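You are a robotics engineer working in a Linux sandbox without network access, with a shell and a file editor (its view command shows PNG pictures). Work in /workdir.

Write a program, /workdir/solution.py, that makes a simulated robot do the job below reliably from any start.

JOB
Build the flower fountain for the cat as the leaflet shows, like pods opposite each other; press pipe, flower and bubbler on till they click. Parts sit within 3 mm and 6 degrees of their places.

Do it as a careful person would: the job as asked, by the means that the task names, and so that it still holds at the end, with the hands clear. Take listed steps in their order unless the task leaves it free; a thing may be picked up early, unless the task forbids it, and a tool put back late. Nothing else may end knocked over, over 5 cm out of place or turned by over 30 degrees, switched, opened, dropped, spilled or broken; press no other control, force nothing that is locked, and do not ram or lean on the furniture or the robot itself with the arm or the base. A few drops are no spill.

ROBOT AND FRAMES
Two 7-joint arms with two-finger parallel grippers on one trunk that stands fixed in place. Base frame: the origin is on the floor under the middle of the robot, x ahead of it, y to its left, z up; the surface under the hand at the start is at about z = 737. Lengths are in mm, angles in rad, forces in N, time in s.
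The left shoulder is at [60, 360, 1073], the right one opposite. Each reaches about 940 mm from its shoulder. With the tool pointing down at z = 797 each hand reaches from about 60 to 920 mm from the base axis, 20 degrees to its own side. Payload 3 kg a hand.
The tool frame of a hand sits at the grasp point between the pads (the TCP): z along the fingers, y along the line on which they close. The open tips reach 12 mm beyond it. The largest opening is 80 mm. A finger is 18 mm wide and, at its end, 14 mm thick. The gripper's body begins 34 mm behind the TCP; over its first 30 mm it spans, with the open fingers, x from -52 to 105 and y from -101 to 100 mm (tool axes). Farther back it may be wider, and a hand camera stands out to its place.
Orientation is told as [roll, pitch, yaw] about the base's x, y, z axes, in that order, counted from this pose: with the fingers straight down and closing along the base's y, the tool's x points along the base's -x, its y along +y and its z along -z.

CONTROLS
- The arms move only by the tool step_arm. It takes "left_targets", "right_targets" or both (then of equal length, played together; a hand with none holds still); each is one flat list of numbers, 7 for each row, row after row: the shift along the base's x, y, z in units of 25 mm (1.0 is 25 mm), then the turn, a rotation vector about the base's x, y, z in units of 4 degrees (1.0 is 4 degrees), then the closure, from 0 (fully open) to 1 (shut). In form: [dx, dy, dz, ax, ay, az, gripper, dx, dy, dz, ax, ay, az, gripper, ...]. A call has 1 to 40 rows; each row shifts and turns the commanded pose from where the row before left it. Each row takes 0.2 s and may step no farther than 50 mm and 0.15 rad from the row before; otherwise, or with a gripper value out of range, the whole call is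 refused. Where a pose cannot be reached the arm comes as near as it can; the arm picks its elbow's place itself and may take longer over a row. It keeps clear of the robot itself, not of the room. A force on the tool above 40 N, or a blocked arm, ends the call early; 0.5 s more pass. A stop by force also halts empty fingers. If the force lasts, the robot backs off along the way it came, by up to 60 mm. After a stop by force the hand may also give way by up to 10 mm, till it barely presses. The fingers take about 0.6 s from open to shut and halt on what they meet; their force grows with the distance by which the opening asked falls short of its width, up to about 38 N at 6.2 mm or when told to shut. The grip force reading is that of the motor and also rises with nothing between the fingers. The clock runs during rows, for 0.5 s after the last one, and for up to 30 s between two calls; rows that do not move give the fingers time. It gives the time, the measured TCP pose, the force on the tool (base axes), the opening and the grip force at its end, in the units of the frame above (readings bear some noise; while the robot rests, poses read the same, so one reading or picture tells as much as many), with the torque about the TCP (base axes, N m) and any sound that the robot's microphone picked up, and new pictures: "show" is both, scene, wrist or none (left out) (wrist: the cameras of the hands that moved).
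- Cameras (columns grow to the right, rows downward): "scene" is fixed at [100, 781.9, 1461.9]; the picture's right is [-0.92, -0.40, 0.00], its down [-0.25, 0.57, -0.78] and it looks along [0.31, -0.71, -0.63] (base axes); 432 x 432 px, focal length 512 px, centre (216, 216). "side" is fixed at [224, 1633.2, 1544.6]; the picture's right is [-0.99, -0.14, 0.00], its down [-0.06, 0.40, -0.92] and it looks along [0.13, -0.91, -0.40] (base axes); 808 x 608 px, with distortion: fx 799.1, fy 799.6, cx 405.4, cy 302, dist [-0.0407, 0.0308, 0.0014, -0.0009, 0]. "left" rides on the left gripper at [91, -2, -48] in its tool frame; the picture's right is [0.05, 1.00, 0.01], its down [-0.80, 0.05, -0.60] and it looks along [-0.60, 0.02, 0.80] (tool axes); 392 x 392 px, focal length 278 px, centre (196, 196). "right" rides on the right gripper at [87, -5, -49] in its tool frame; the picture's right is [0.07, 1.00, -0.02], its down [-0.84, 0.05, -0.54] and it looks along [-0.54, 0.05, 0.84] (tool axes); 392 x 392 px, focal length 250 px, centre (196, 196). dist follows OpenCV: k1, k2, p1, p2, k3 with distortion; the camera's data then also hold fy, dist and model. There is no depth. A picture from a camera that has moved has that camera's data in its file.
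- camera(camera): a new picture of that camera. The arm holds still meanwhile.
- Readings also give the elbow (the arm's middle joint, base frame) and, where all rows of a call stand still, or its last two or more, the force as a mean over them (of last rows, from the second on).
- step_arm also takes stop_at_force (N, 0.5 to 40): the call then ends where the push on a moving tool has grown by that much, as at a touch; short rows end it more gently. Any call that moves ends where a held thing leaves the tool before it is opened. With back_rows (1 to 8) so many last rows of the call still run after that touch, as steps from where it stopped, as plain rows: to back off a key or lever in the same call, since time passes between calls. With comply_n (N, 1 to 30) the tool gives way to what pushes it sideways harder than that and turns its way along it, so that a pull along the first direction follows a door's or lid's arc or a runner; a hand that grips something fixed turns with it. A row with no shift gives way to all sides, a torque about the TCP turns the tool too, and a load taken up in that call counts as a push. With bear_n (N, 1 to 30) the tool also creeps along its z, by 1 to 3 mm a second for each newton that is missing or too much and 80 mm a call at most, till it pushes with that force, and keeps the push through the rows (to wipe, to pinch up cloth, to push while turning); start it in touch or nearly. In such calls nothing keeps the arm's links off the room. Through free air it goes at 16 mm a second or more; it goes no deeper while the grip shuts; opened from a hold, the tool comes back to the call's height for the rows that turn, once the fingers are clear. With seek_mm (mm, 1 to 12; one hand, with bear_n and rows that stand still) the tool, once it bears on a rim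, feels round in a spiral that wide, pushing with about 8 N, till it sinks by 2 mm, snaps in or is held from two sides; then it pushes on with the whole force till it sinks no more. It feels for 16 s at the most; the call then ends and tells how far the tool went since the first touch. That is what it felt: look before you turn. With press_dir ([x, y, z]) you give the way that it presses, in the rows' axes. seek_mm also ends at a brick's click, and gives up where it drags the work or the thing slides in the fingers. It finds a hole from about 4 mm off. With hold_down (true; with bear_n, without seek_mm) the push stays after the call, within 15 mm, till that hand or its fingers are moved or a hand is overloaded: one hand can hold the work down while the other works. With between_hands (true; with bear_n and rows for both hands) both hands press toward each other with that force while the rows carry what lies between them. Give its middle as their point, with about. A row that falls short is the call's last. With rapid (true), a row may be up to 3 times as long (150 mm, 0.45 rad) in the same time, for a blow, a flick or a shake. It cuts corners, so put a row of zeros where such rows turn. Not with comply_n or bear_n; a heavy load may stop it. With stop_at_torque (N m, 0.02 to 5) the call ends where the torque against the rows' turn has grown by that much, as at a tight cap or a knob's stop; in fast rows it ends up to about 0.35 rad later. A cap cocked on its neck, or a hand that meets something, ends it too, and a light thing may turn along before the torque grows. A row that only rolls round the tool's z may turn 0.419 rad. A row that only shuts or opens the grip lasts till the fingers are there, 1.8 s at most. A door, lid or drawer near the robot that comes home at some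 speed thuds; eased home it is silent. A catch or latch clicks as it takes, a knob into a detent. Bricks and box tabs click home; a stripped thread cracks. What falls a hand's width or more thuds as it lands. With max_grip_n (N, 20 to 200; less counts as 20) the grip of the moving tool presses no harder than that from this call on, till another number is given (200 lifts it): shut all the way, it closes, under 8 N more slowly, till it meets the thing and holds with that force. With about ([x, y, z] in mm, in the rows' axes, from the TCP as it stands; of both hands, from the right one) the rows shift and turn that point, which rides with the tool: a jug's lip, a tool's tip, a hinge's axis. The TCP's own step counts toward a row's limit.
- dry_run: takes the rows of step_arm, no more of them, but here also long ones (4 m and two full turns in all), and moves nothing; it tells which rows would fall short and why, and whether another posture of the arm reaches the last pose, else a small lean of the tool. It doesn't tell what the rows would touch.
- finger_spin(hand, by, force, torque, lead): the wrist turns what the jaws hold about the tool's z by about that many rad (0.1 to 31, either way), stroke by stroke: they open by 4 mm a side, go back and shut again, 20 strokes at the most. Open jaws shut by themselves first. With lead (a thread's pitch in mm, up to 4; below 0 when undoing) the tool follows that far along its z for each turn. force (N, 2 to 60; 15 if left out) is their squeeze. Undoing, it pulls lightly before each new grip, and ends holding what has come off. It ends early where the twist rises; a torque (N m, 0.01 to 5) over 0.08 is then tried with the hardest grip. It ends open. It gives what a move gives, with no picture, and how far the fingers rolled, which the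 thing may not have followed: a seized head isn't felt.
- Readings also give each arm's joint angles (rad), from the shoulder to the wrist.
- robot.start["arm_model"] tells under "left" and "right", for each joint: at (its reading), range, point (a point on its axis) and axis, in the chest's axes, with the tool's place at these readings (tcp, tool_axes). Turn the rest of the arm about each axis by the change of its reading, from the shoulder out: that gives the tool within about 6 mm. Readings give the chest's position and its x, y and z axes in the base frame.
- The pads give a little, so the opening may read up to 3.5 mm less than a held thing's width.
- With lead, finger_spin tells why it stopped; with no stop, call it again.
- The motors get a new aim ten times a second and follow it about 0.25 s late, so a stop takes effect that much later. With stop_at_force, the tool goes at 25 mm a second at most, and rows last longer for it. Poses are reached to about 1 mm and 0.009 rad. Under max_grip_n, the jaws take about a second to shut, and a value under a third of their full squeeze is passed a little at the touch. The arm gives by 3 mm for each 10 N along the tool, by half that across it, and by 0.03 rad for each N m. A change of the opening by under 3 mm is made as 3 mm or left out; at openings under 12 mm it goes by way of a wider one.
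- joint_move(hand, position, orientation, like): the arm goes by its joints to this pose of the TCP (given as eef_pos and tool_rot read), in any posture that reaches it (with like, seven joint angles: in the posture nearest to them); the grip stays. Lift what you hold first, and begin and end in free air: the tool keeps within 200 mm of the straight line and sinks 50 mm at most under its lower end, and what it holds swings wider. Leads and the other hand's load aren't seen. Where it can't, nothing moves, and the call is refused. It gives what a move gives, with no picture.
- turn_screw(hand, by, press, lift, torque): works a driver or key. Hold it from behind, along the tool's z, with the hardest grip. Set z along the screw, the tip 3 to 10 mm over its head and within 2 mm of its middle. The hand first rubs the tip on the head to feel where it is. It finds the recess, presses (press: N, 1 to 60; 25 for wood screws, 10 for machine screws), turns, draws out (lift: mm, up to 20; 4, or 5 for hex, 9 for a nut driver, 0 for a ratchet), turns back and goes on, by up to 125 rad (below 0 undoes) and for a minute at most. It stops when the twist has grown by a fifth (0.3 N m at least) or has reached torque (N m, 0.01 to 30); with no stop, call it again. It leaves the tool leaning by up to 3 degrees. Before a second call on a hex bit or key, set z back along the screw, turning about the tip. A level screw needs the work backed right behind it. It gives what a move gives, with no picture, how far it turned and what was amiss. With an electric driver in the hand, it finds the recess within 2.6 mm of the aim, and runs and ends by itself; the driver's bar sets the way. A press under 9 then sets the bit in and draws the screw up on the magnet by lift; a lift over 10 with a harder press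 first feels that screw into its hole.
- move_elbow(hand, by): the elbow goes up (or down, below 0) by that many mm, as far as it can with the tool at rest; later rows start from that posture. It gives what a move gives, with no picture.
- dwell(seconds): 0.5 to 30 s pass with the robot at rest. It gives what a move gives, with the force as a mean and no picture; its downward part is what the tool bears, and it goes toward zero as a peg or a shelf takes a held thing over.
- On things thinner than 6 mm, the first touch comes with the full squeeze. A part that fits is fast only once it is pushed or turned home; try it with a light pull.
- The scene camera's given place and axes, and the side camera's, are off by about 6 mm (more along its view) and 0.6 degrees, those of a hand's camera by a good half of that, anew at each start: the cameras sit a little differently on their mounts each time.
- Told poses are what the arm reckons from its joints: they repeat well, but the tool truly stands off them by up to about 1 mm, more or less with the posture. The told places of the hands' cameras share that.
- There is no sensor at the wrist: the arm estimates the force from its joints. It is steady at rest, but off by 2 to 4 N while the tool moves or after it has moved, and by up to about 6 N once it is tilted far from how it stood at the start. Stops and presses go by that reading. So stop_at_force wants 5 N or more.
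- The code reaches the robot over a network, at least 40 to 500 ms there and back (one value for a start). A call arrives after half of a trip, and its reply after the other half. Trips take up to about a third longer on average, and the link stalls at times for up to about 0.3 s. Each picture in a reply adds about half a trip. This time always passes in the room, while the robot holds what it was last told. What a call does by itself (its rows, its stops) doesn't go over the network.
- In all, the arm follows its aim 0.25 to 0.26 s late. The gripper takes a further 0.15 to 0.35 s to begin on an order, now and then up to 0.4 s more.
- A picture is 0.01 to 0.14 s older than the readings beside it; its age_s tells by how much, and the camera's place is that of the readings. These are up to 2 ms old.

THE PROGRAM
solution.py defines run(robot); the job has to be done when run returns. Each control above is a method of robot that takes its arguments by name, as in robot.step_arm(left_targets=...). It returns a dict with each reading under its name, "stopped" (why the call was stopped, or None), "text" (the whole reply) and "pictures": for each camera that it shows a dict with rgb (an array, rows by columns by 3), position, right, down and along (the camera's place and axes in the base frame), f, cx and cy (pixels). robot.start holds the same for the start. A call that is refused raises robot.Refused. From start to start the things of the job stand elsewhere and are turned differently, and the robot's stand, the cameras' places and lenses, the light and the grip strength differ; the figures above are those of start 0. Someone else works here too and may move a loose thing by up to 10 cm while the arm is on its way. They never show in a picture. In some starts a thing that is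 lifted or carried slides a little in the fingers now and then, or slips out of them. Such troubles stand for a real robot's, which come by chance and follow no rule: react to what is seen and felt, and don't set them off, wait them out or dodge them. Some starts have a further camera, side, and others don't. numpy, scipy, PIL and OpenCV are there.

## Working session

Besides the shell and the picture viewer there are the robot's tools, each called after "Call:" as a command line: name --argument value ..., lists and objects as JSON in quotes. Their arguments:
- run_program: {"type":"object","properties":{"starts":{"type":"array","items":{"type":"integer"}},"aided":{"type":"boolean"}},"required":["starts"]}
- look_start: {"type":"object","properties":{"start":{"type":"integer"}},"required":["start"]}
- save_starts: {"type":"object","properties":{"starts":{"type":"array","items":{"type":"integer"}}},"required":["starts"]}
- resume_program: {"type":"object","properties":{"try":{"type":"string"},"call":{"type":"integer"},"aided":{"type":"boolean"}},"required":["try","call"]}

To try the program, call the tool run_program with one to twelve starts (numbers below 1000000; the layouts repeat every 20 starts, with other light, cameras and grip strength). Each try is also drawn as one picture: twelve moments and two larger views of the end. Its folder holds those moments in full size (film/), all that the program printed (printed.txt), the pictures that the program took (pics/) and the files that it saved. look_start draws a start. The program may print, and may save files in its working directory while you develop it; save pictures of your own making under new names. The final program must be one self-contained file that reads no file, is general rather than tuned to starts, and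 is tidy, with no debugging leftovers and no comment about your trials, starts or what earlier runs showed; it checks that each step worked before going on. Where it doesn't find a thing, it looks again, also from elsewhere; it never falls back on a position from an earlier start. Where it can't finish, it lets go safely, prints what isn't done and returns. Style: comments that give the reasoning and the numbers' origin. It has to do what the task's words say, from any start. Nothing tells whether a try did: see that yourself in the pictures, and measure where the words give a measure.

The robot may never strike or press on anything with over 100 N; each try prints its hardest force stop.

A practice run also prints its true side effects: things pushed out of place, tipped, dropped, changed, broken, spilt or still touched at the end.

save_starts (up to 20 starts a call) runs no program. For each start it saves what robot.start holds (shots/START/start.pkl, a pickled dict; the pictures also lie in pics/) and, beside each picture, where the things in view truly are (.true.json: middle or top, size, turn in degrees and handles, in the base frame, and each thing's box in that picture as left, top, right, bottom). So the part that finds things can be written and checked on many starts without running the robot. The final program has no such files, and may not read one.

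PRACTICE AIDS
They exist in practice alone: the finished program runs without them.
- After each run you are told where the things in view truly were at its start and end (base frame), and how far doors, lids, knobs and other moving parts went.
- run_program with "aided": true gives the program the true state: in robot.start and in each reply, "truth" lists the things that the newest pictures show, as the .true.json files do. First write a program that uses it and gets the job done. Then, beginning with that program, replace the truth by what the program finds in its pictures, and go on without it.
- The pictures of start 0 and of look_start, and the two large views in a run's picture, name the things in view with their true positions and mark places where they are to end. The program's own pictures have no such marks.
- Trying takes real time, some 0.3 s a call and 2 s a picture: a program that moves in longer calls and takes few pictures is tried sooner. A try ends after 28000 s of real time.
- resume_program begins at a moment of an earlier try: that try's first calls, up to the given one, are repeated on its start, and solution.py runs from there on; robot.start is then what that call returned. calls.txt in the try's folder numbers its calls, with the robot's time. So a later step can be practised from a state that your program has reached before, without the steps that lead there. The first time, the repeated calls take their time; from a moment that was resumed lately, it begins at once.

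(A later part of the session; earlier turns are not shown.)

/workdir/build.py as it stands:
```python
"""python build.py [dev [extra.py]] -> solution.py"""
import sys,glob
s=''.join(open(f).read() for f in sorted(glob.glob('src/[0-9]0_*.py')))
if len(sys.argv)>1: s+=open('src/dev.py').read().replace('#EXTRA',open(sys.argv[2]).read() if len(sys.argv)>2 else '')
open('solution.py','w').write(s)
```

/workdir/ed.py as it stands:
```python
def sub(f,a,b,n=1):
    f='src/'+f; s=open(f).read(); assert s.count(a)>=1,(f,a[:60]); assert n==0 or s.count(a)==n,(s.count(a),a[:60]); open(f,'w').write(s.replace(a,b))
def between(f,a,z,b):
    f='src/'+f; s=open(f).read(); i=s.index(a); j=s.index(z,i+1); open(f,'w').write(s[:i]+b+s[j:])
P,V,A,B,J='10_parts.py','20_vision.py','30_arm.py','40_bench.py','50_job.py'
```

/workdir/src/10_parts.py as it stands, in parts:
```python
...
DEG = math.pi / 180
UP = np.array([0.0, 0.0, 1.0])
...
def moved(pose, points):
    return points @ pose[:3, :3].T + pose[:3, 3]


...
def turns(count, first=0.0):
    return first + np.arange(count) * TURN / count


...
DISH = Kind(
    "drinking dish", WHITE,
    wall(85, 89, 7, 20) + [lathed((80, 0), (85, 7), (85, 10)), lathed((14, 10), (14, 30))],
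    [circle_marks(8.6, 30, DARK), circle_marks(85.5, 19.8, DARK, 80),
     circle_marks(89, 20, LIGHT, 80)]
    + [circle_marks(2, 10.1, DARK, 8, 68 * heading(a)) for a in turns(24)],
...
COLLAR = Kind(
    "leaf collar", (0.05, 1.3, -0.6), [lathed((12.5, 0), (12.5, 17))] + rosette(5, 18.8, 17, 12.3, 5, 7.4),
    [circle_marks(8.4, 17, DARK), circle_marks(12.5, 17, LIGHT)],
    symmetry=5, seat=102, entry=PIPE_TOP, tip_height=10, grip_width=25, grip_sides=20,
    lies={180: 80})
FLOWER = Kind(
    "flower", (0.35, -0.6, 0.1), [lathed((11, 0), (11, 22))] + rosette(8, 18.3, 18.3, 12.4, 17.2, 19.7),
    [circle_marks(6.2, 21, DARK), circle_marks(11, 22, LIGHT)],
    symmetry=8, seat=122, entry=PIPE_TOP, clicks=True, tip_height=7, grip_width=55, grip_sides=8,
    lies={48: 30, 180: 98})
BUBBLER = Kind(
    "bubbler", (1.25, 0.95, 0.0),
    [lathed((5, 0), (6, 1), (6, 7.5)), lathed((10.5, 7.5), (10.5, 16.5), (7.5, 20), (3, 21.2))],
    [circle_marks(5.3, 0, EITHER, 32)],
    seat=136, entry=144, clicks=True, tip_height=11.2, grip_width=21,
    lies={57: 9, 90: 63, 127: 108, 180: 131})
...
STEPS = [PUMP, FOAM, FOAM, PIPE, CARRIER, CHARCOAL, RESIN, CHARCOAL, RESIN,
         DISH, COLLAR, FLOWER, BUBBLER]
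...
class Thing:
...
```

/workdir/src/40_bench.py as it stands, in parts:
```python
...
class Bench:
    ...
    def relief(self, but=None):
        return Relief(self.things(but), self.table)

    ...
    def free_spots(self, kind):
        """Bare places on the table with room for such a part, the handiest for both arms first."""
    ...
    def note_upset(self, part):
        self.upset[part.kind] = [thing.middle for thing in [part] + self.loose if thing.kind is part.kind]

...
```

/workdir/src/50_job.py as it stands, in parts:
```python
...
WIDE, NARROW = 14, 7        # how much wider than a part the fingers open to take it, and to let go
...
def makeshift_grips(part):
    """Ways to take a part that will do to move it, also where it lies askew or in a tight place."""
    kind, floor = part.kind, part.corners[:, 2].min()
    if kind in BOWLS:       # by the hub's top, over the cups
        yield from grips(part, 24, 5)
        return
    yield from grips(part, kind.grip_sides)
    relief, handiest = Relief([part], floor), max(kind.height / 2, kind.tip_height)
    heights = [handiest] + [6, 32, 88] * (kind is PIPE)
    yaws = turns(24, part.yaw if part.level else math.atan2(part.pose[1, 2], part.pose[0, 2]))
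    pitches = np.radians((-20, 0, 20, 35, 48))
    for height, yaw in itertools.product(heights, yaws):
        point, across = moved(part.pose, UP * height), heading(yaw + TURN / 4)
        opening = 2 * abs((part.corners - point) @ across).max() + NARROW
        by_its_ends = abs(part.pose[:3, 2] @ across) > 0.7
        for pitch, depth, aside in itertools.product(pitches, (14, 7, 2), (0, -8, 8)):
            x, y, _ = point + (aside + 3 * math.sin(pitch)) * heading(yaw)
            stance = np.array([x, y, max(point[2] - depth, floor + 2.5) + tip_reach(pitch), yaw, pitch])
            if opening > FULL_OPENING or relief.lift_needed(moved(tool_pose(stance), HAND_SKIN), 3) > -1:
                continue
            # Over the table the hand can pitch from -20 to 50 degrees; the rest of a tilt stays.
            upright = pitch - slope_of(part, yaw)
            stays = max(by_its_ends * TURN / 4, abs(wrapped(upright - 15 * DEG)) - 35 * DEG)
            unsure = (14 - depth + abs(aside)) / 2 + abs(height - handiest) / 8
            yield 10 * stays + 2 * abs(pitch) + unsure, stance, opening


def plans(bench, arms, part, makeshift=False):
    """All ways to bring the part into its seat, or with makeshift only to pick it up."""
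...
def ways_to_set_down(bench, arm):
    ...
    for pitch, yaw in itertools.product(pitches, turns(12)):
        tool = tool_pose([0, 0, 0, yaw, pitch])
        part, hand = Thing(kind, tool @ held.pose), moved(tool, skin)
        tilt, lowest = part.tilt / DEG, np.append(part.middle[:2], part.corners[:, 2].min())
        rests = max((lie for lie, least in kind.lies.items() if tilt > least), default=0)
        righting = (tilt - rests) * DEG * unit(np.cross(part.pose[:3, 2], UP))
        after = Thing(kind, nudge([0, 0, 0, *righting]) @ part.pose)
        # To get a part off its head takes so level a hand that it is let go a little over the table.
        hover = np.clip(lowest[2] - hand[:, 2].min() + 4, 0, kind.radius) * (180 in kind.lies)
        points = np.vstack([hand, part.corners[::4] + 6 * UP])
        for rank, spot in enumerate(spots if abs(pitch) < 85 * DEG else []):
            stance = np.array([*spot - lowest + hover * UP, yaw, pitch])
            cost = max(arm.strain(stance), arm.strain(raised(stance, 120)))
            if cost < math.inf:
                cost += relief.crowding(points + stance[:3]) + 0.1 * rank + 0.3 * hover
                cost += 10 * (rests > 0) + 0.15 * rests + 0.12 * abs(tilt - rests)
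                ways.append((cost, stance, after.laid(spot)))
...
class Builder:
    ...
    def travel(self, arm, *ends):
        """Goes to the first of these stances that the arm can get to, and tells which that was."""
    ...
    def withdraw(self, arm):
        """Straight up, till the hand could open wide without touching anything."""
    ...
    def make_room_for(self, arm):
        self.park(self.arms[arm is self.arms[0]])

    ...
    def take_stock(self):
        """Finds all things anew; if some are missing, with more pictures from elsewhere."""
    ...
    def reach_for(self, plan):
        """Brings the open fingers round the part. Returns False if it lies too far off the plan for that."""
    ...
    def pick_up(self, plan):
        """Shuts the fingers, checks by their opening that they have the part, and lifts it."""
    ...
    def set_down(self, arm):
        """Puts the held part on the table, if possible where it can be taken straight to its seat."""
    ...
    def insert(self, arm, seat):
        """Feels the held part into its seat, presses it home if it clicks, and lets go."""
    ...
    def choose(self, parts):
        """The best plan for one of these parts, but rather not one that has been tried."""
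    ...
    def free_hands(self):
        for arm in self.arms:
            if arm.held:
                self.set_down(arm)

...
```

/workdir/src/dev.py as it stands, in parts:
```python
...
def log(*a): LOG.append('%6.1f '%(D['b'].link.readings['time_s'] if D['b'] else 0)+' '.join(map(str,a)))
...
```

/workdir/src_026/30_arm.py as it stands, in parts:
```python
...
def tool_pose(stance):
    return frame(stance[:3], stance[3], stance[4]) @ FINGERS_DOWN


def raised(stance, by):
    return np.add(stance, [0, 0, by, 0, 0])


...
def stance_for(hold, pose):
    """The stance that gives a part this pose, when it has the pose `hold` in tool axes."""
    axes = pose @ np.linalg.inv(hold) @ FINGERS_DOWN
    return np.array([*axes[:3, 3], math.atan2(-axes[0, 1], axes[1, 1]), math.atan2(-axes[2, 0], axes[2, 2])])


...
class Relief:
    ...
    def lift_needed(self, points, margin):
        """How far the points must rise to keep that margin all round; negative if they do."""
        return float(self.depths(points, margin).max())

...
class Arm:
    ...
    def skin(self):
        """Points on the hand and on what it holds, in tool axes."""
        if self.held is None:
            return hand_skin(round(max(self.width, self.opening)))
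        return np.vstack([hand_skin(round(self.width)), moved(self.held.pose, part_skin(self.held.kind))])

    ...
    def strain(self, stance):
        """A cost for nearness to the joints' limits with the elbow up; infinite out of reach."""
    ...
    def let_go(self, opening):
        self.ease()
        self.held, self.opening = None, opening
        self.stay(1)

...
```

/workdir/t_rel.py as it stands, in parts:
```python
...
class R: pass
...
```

```bash
cd /workdir && sed -i 's/+ 4, 0, kind.radius) \* (180 in/+ 4, 0, kind.radius + 4) * (180 in/' src/50_job.py && python t_rel.py 023_start165:1216 029_start175:849 && cat > x_relay.py <<'EOF'
def print(*a): log('PRINT',*a); OUT.append('!'+str(a[0])[-22:].replace(' ','_'))
OUT=[]
def build(s):
    b=s.bench; s.take_stock()
    for kind in (BUBBLER,COLLAR,FLOWER,BUBBLER):
        STEPS.remove(kind); STEPS.insert(0,kind); OUT.append('| '+kind.name[:6]); stale=False; flipped=False; n=m=0
        while n<4 and m<7:
            try:
                if stale: s.free_hands(); s.take_stock()
                stale=False
                P=[t for t in b.loose if t.kind is kind]
                if not P: OUT.append('LOST'); break
                part=P[0]; OUT.append('%.0f'%(part.tilt/DEG))
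                if not flipped and (part.tilt>150*DEG or n==3): flipped=True; OUT.append('>>')
                if not flipped:
                    n+=1
                    def tilt(p): return Thing(kind,tool_pose([0,0,0,0,80*DEG])@p.hold).tilt
                    p=min(plans(b,s.arms,part,True),key=lambda p:0.2*p.cost-10*tilt(p)+p.arm.strain(stance_for(p.hold,part.pose)))
                    s.make_room_for(p.arm)
                    if not s.reach_for(p): continue
                    s.pick_up(p); a=p.arm; s.withdraw(a); E=[]; R=b.relief()
                    for spot in b.free_spots(DISH)[:5]+b.free_spots(FLOWER)[:30]:
                        for yaw in turns(12):
                            st=np.array([*spot+25*UP,yaw,80*DEG]); up=max(0,R.lift_needed(moved(tool_pose(st),a.skin()),9)+6); st=raised(st,up)
                            c=max(a.strain(st),a.strain(raised(st,100)))+up/20+len(E)/200
                            E.append((c,st))
                    s.travel(a,*[e[1] for e in sorted(E,key=lambda e:e[0])[:10]]); part=a.load; a.let_go(a.width+WIDE); b.note_upset(part); s.withdraw(a); stale=True
                else:
                    m+=1; p=s.choose(P); s.tried.append(p)
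                    if p.turn is not None: OUT.append('OK'); break
                    s.make_room_for(p.arm)
                    if s.reach_for(p): s.pick_up(p); s.set_down(p.arm)
            except Setback as e:
                print(e); stale=True; m+=1
                if e.upset: b.note_upset(e.upset)
        s.tried=[]
    builtins.print(*OUT)
Builder.build=build
EOF
python build.py dev x_relay.py
```

```text
165 leaf collar tilt 180 [566.2 122.5 755.5] right cost 19.9 [ 16.8 -20. ] along 0 1s -> 5547 fall 31 [532.8 124.2 799.9] [150.  84.] 7s
165 leaf collar tilt 0 [540. 120. 755.] right cost 0.5 [42.  0.] along 22 0s SEAT
175 bubbler tilt 180 [ 543.1 -266.6  759.6] left cost 20.4 [-45. -20.] along 4 1s -> 7253 fall 7 [507.1  -5.  770.4] [240.  54.] 9s
175 bubbler tilt 90 [510.    0.  759.3] left cost 4.8 [-120.  -20.] along 12 2s -> 6973 fall 1 [512.1   0.  766.5] [ 0. 13.] 9s
175 bubbler tilt 57 [510.    0.  759.3] left cost 3.3 [ -0. -12.] along 26 0s SEAT
```

Call:
run_program --starts '[177,182,183,184]' --aided true

```text
start 177: the program ran to its end; ended at 1499 s after 632 calls; force stops 1, the hardest at 40 N; side effects: cf heart on the floor; picture: runs/030_start177/film.png
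truly, at the start (base frame, mm): fountain pump middle [439.0, 29.0, 771.0], turned -58.0 degrees; pump foam block middle [434.0, -39.0, 764.0], turned -48.0 degrees; pump foam block middle [428.0, 353.0, 764.0], turned 56.0 degrees; filter carrier middle [664.0, -185.0, 767.0], turned 9.0 degrees; charcoal pod middle [484.0, -209.0, 761.0], turned -78.0 degrees; resin pod middle [322.0, 418.0, 761.0], turned -4.0 degrees; charcoal pod middle [352.0, 257.0, 761.0], turned -103.0 degrees; resin pod middle [505.0, -398.0, 761.0], turned -106.0 degrees; drinking dish middle [713.0, 342.0, 765.0], turned -107.0 degrees; leaf collar middle [506.0, 311.0, 758.0], turned 25.0 degrees; riser pipe middle [642.0, -353.0, 806.0], turned -94.0 degrees; flower spout middle [422.0, -347.0, 761.0], turned 24.0 degrees; spout bubbler middle [451.0, 159.0, 761.0], turned -166.0 degrees; fountain basin middle [629.0, 24.0, 776.0], turned -40.0 degrees; fountain leaflet middle [901.0, -6.0, 882.0], turned -82.0 degrees
truly, at the end (base frame, mm): 
Traceback (most recent call last):
  File "solution.py", line 1946, in run
    try: b.build()
         ~~~~~~~^^
  File "solution.py", line 1921, in build
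    p=min(plans(b,s.arms,part,True),key=lambda p:0.2*p.cost-10*tilt(p)+p.arm.strain(stance_for(p.hold,part.pose)))
ValueError: min() iterable argument is empty

start 182: the program ran to its end; ended at 1793 s after 777 calls; force stops 1, the hardest at 44 N; side effects: none; picture: runs/030_start182/film.png
truly, at the start (base frame, mm): fountain pump middle [403.0, -7.0, 757.0], turned -160.0 degrees; pump foam block middle [399.0, 309.0, 750.0], turned 176.0 degrees; pump foam block middle [748.0, 64.0, 750.0], turned -38.0 degrees; filter carrier middle [639.0, 293.0, 753.0], turned -32.0 degrees; charcoal pod middle [432.0, 443.0, 747.0], turned -88.0 degrees; resin pod middle [502.0, 285.0, 747.0], turned 168.0 degrees; charcoal pod middle [522.0, -345.0, 747.0], turned 100.0 degrees; resin pod middle [404.0, 75.0, 747.0], turned -156.0 degrees; drinking dish middle [589.0, -160.0, 751.0], turned -82.0 degrees; leaf collar middle [417.0, -224.0, 745.0], turned 91.0 degrees; riser pipe middle [544.0, -281.0, 792.0], turned -96.0 degrees; flower spout middle [565.0, 486.0, 747.0], turned -99.0 degrees; spout bubbler middle [470.0, 62.0, 747.0], turned 85.0 degrees; fountain basin middle [604.0, 88.0, 762.0], turned -90.0 degrees; fountain leaflet middle [882.0, 105.0, 869.0], turned -92.0 degrees
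truly, at the end (base frame, mm): fountain pump middle [403.0, -7.0, 757.0], turned -160.0 degrees; pump foam block middle [399.0, 309.0, 750.0], turned 176.0 degrees; pump foam block middle [748.0, 64.0, 750.0], turned -38.0 degrees; filter carrier middle [639.0, 293.0, 753.0], turned -32.0 degrees; charcoal pod middle [432.0, 443.0, 747.0], turned -88.0 degrees; resin pod middle [502.0, 285.0, 747.0], turned 168.0 degrees; charcoal pod middle [522.0, -345.0, 747.0], turned 100.0 degrees; resin pod middle [404.0, 75.0, 747.0], turned -156.0 degrees; drinking dish middle [663.0, -176.0, 751.0], turned -82.0 degrees; leaf collar middle [450.0, -268.0, 745.0], turned 65.0 degrees; riser pipe middle [544.0, -281.0, 792.0], turned -96.0 degrees; flower spout middle [490.0, 181.0, 747.0], turned -156.0 degrees; spout bubbler middle [475.0, -100.0, 746.0], turned -97.0 degrees; green toothbrush handle middle [550.0, -992.0, 820.0], turned -121.0 degrees; rinsing beaker middle [435.0, -987.0, 772.0], turned -96.0 degrees
| bubble 0 180 >> 90 57 OK | leaf c 0 180 >> !_collar_has_rolled_off 0 OK | flower 0 0 0 0 >> OK | bubble 57 90 180 >> 57 OK

start 183: the program ran to its end; ended at 2420 s after 1043 calls; force stops 1, the hardest at 52 N; side effects: none; picture: runs/030_start183/film.png
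truly, at the start (base frame, mm): fountain pump middle [473.0, -92.0, 765.0], turned -89.0 degrees; pump foam block middle [478.0, -297.0, 758.0], turned 165.0 degrees; pump foam block middle [457.0, -392.0, 758.0], turned 84.0 degrees; filter carrier middle [591.0, 144.0, 761.0], turned -131.0 degrees; charcoal pod middle [438.0, -6.0, 755.0], turned -102.0 degrees; resin pod middle [426.0, 110.0, 755.0], turned -6.0 degrees; charcoal pod middle [400.0, 165.0, 755.0], turned 15.0 degrees; resin pod middle [601.0, 307.0, 755.0], turned 17.0 degrees; drinking dish middle [648.0, -313.0, 759.0], turned -104.0 degrees; leaf collar middle [533.0, -482.0, 753.0], turned -175.0 degrees; riser pipe middle [587.0, -463.0, 800.0], turned -90.0 degrees; flower spout middle [430.0, -197.0, 755.0], turned -37.0 degrees; spout bubbler middle [419.0, -64.0, 755.0], turned 92.0 degrees; fountain basin middle [644.0, -84.0, 770.0], turned -118.0 degrees
truly, at the end (base frame, mm): fountain pump middle [473.0, -92.0, 765.0], turned -89.0 degrees; pump foam block middle [478.0, -297.0, 758.0], turned 165.0 degrees; pump foam block middle [457.0, -392.0, 758.0], turned 84.0 degrees; filter carrier middle [591.0, 144.0, 761.0], turned -131.0 degrees; charcoal pod middle [438.0, -6.0, 755.0], turned -102.0 degrees; resin pod middle [426.0, 110.0, 755.0], turned -6.0 degrees; charcoal pod middle [400.0, 165.0, 755.0], turned 15.0 degrees; resin pod middle [601.0, 307.0, 755.0], turned 17.0 degrees; drinking dish middle [648.0, -313.0, 759.0], turned -104.0 degrees; leaf collar middle [599.0, -302.0, 763.0], turned 62.0 degrees; riser pipe middle [587.0, -463.0, 800.0], turned -90.0 degrees; flower spout middle [521.0, -403.0, 755.0], turned -177.0 degrees; spout bubbler middle [450.0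, -210.0, 754.0], turned 80.0 degrees
| bubble 0 133 180 >> 180 57 57 OK | leaf c 0 !ped_out_of_the_fingers 9 !ped_out_of_the_fingers 24 !missed_the_leaf_collar 0 >> OK | flower 0 0 48 180 >> 100 0 OK | bubble 57 90 90 90 >> 57 OK

start 184: the program ran to its end; ended at 1762 s after 803 calls; force stops 0; side effects: none; picture: runs/030_start184/film.png
truly, at the start (base frame, mm): fountain pump middle [548.0, 362.0, 767.0], turned -40.0 degrees; pump foam block middle [371.0, -6.0, 760.0], turned 171.0 degrees; pump foam block middle [413.0, -252.0, 760.0], turned 93.0 degrees; filter carrier middle [613.0, 180.0, 763.0], turned -175.0 degrees; charcoal pod middle [432.0, -482.0, 757.0], turned 104.0 degrees; resin pod middle [466.0, -365.0, 757.0], turned -95.0 degrees; charcoal pod middle [409.0, -176.0, 757.0], turned 28.0 degrees; resin pod middle [415.0, -400.0, 757.0], turned -131.0 degrees; drinking dish middle [618.0, -288.0, 761.0], turned -109.0 degrees; leaf collar middle [350.0, -80.0, 754.0], turned 61.0 degrees; riser pipe middle [548.0, -425.0, 802.0], turned -83.0 degrees; flower spout middle [449.0, 133.0, 757.0], turned -9.0 degrees; spout bubbler middle [386.0, 276.0, 757.0], turned -171.0 degrees; fountain basin middle [608.0, -18.0, 772.0], turned -81.0 degrees
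truly, at the end (base frame, mm): fountain pump middle [548.0, 362.0, 767.0], turned -40.0 degrees; pump foam block middle [371.0, -6.0, 760.0], turned 171.0 degrees; pump foam block middle [413.0, -252.0, 760.0], turned 93.0 degrees; filter carrier middle [613.0, 180.0, 763.0], turned -175.0 degrees; charcoal pod middle [432.0, -482.0, 757.0], turned 104.0 degrees; resin pod middle [466.0, -365.0, 757.0], turned -95.0 degrees; charcoal pod middle [409.0, -176.0, 757.0], turned 28.0 degrees; resin pod middle [415.0, -400.0, 757.0], turned -131.0 degrees; drinking dish middle [618.0, -288.0, 761.0], turned -109.0 degrees; leaf collar middle [406.0, -88.0, 754.0], turned 136.0 degrees; riser pipe middle [548.0, -425.0, 802.0], turned -83.0 degrees; flower spout middle [437.0, 311.0, 757.0], turned 147.0 degrees; spout bubbler middle [422.0, 103.0, 756.0], turned 34.0 degrees
| bubble 0 180 >> 57 OK | leaf c 0 180 >> !_collar_has_rolled_off 0 OK | flower 0 0 !er_is_not_where_it_was 0 0 >> OK | bubble 57 90 90 180 >> 57 OK
```

```bash
cd /workdir && grep -E "SUP examine|PLAN|PRINT" runs/030_start177/log.txt | sed -E 's/ +/ /g' | cut -c1-110; for s in 177 182 183; do echo == $s; grep -n -m1 -B4 -A2 "stops so far" runs/030_start$s/log.txt | sed -E 's/ +/ /g' | cut -c1-250; done
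```

```text
 275.2 SUP examine 0.31 bubbler err [-455.8 -33.5 730. ] dyaw 0.0 tilt 90/90
 299.5 SUP examine 0.33 bubbler err [-455.2 -70.8 762.4] dyaw 0.0 tilt 127/90
 324.3 SUP examine 0.40 bubbler err [-481. -92. 741.1] dyaw -0.0 tilt 127/90
 513.8 SUP examine 0.62 leaf collar at [453.6 168.4 754.8] yaw 18 tilt 0
 548.5 SUP examine 0.31 bubbler at [567.6 83.9 750.9] yaw 23 tilt 57
 574.0 SUP examine 0.61 leaf collar at [453.6 168.2 754.6] yaw 18 tilt 0
 908.7 SUP examine 0.63 leaf collar at [548.7 -92. 753.9] yaw 27 tilt 0
 961.5 SUP examine 0.83 flower at [525.6 189.9 758.4] yaw -70 tilt 48
1148.5 SUP examine 0.63 leaf collar at [548.6 -91.9 754.2] yaw 27 tilt 0
1193.8 SUP examine 0.87 flower at [401.1 132.2 773. ] yaw -165 tilt 180
1193.8 PLAN flower left cost 20.0 RELAY [401.1 132.2 773. ] [-134.8 -20. ]
1282.5 SUP examine 0.19 flower at [426.3 194.4 763.6] yaw -169 tilt 180
1282.5 PRINT the flower has rolled off
1439.5 SUP examine 0.85 flower at [410.5 193. 750.3] yaw 4 tilt 0
1486.0 SUP examine 0.51 bubbler at [560.3 3.4 761.7] yaw -20 tilt 127
1486.0 PLAN flower right cost 0.4 [410.5 193. 750.3] [48.8 -0. ]
1498.7 PRINT Not built in: bubbler, flower, leaf collar, pump, foam block, foam block, pipe, filter carrier, c
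== 177
261-1231.6 SUP sighted 0.91 flower at [400.9 132.1 772.2] yaw -165 tilt 180
262-1236.5 shot 135 pick_up left [401.3 132.6 799. ] [-135.1 -20.5] J [0.311, 0.267, 0.218]
263-1236.5 SUP pick_up 0.71 flower at [400.9 132. 771.8] yaw -165 tilt 180
264-1240.5 left {'stop_at_force': 7} [401.2, 132.9, 766.4] F [1.3, 0.1, 1.6] w 59.7 
265:1241.9 left {'max_grip_n': 200} [402.2, 132.7, 771.5] F [-0.2, 4.4, 4.4] w 21.3 ['stops so far: 1, the hardest at 40 N', 'stopped in row 1 (left hand): the force on the tool passed its limit at 40 N (the readings are from after the stop); the']
266-1243.3 left {} [402.4, 132.4, 771.4] F [0.1, 4.2, 5.1] w 20.5 ['stops so far: 1, the hardest at 40 N']
267-1244.9 left {} [401.3, 132.5, 794.8] F [-0.1, 2.0, 0.5] w 20.5 ['stops so far: 1, the hardest at 40 N']
== 182
105- 385.9 SUP sighted 0.88 leaf collar err [-0.4 0.3 -0.2] dyaw -0.8 tilt 0/0
106- 391.0 shot 46 pick_up right [ 416.9 -226.6 778.4] [138.4 -20.1] J [-0.086, 0.312, 0.36]
107- 391.0 SUP pick_up 0.72 leaf collar err [-0.4 0.4 -0.6] dyaw -0.9 tilt 0/0
108- 397.4 right {'stop_at_force': 7} [417.9, -226.7, 751.6] F [0.6, -1.1, 1.9] w 60.9 
109: 398.6 right {'max_grip_n': 200} [418.4, -226.8, 753.0] F [0.4, -1.2, 3.5] w 47.4 ['stops so far: 1, the hardest at 44 N', 'stopped in row 1 (right hand): the force on the tool passed its limit at 44 N (the readings are from after the stop); th']
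110- 400.6 right {} [418.0, -226.7, 753.0] F [0.7, -1.5, 4.3] w 40.2 ['stops so far: 1, the hardest at 44 N']
111- 402.0 right {} [417.9, -226.3, 777.0] F [0.5, -0.6, -0.2] w 39.9 ['stops so far: 1, the hardest at 44 N']
== 183
401-1619.2 ELBOW left [1.333, 0.794, -0.361, 1.813, -0.075, 0.346, 0.979] [153.9, 95.1, 1239.8] 
402-1619.2 shot 169 pick_up left [ 449. -208.4 792.3] [-11. -20.4] J [1.333, 0.794, -0.361]
403-1619.2 SUP pick_up 0.75 flower err [-1. 0.4 -0.5] dyaw 0.1 tilt 180/180
404-1624.4 left {'stop_at_force': 7} [448.7, -209.3, 759.9] F [0.4, -1.0, -0.4] w 59.6 
405:1625.5 left {'max_grip_n': 200} [449.1, -211.6, 766.1] F [1.5, 0.2, 3.0] w 20.8 ['stops so far: 1, the hardest at 52 N', 'stopped in row 1 (left hand): the force on the tool passed its limit at 52 N (the readings are from after the stop); the']
406-1626.7 left {} [449.4, -211.6, 766.1] F [1.8, 1.2, 5.6] w 20.6 ['stops so far: 1, the hardest at 52 N']
407-1628.0 left {} [449.0, -210.1, 786.9] F [0.2, -0.1, -1.9] w 20.6 ['stops so far: 1, the hardest at 52 N']
```

```bash
cd /workdir && cat > e.py <<'EOF'
from ed import *
sub(J,'''    pitches = np.radians((-20, 0, 20, 35, 48))
''','''    pitches = np.radians((-20, 0, 20, 35, 48))
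    lowest = floor + (7 if kind is FLOWER else 2.5)     # fingertips would ride up on petals that lie flat
''')
sub(J,"max(point[2] - depth, floor + 2.5)","max(point[2] - depth, lowest)")
EOF
python e.py; python build.py && python lint.py; cp -r src src_031; python build.py dev; df -h . | tail -1
```

```text
long plans 31
long ways_to_set_down 30
no doc __init__ 11
long proposals 32
no doc __init__ 10
long try_step 30
/dev/vda        252G  8.8G   73G  11% /
```

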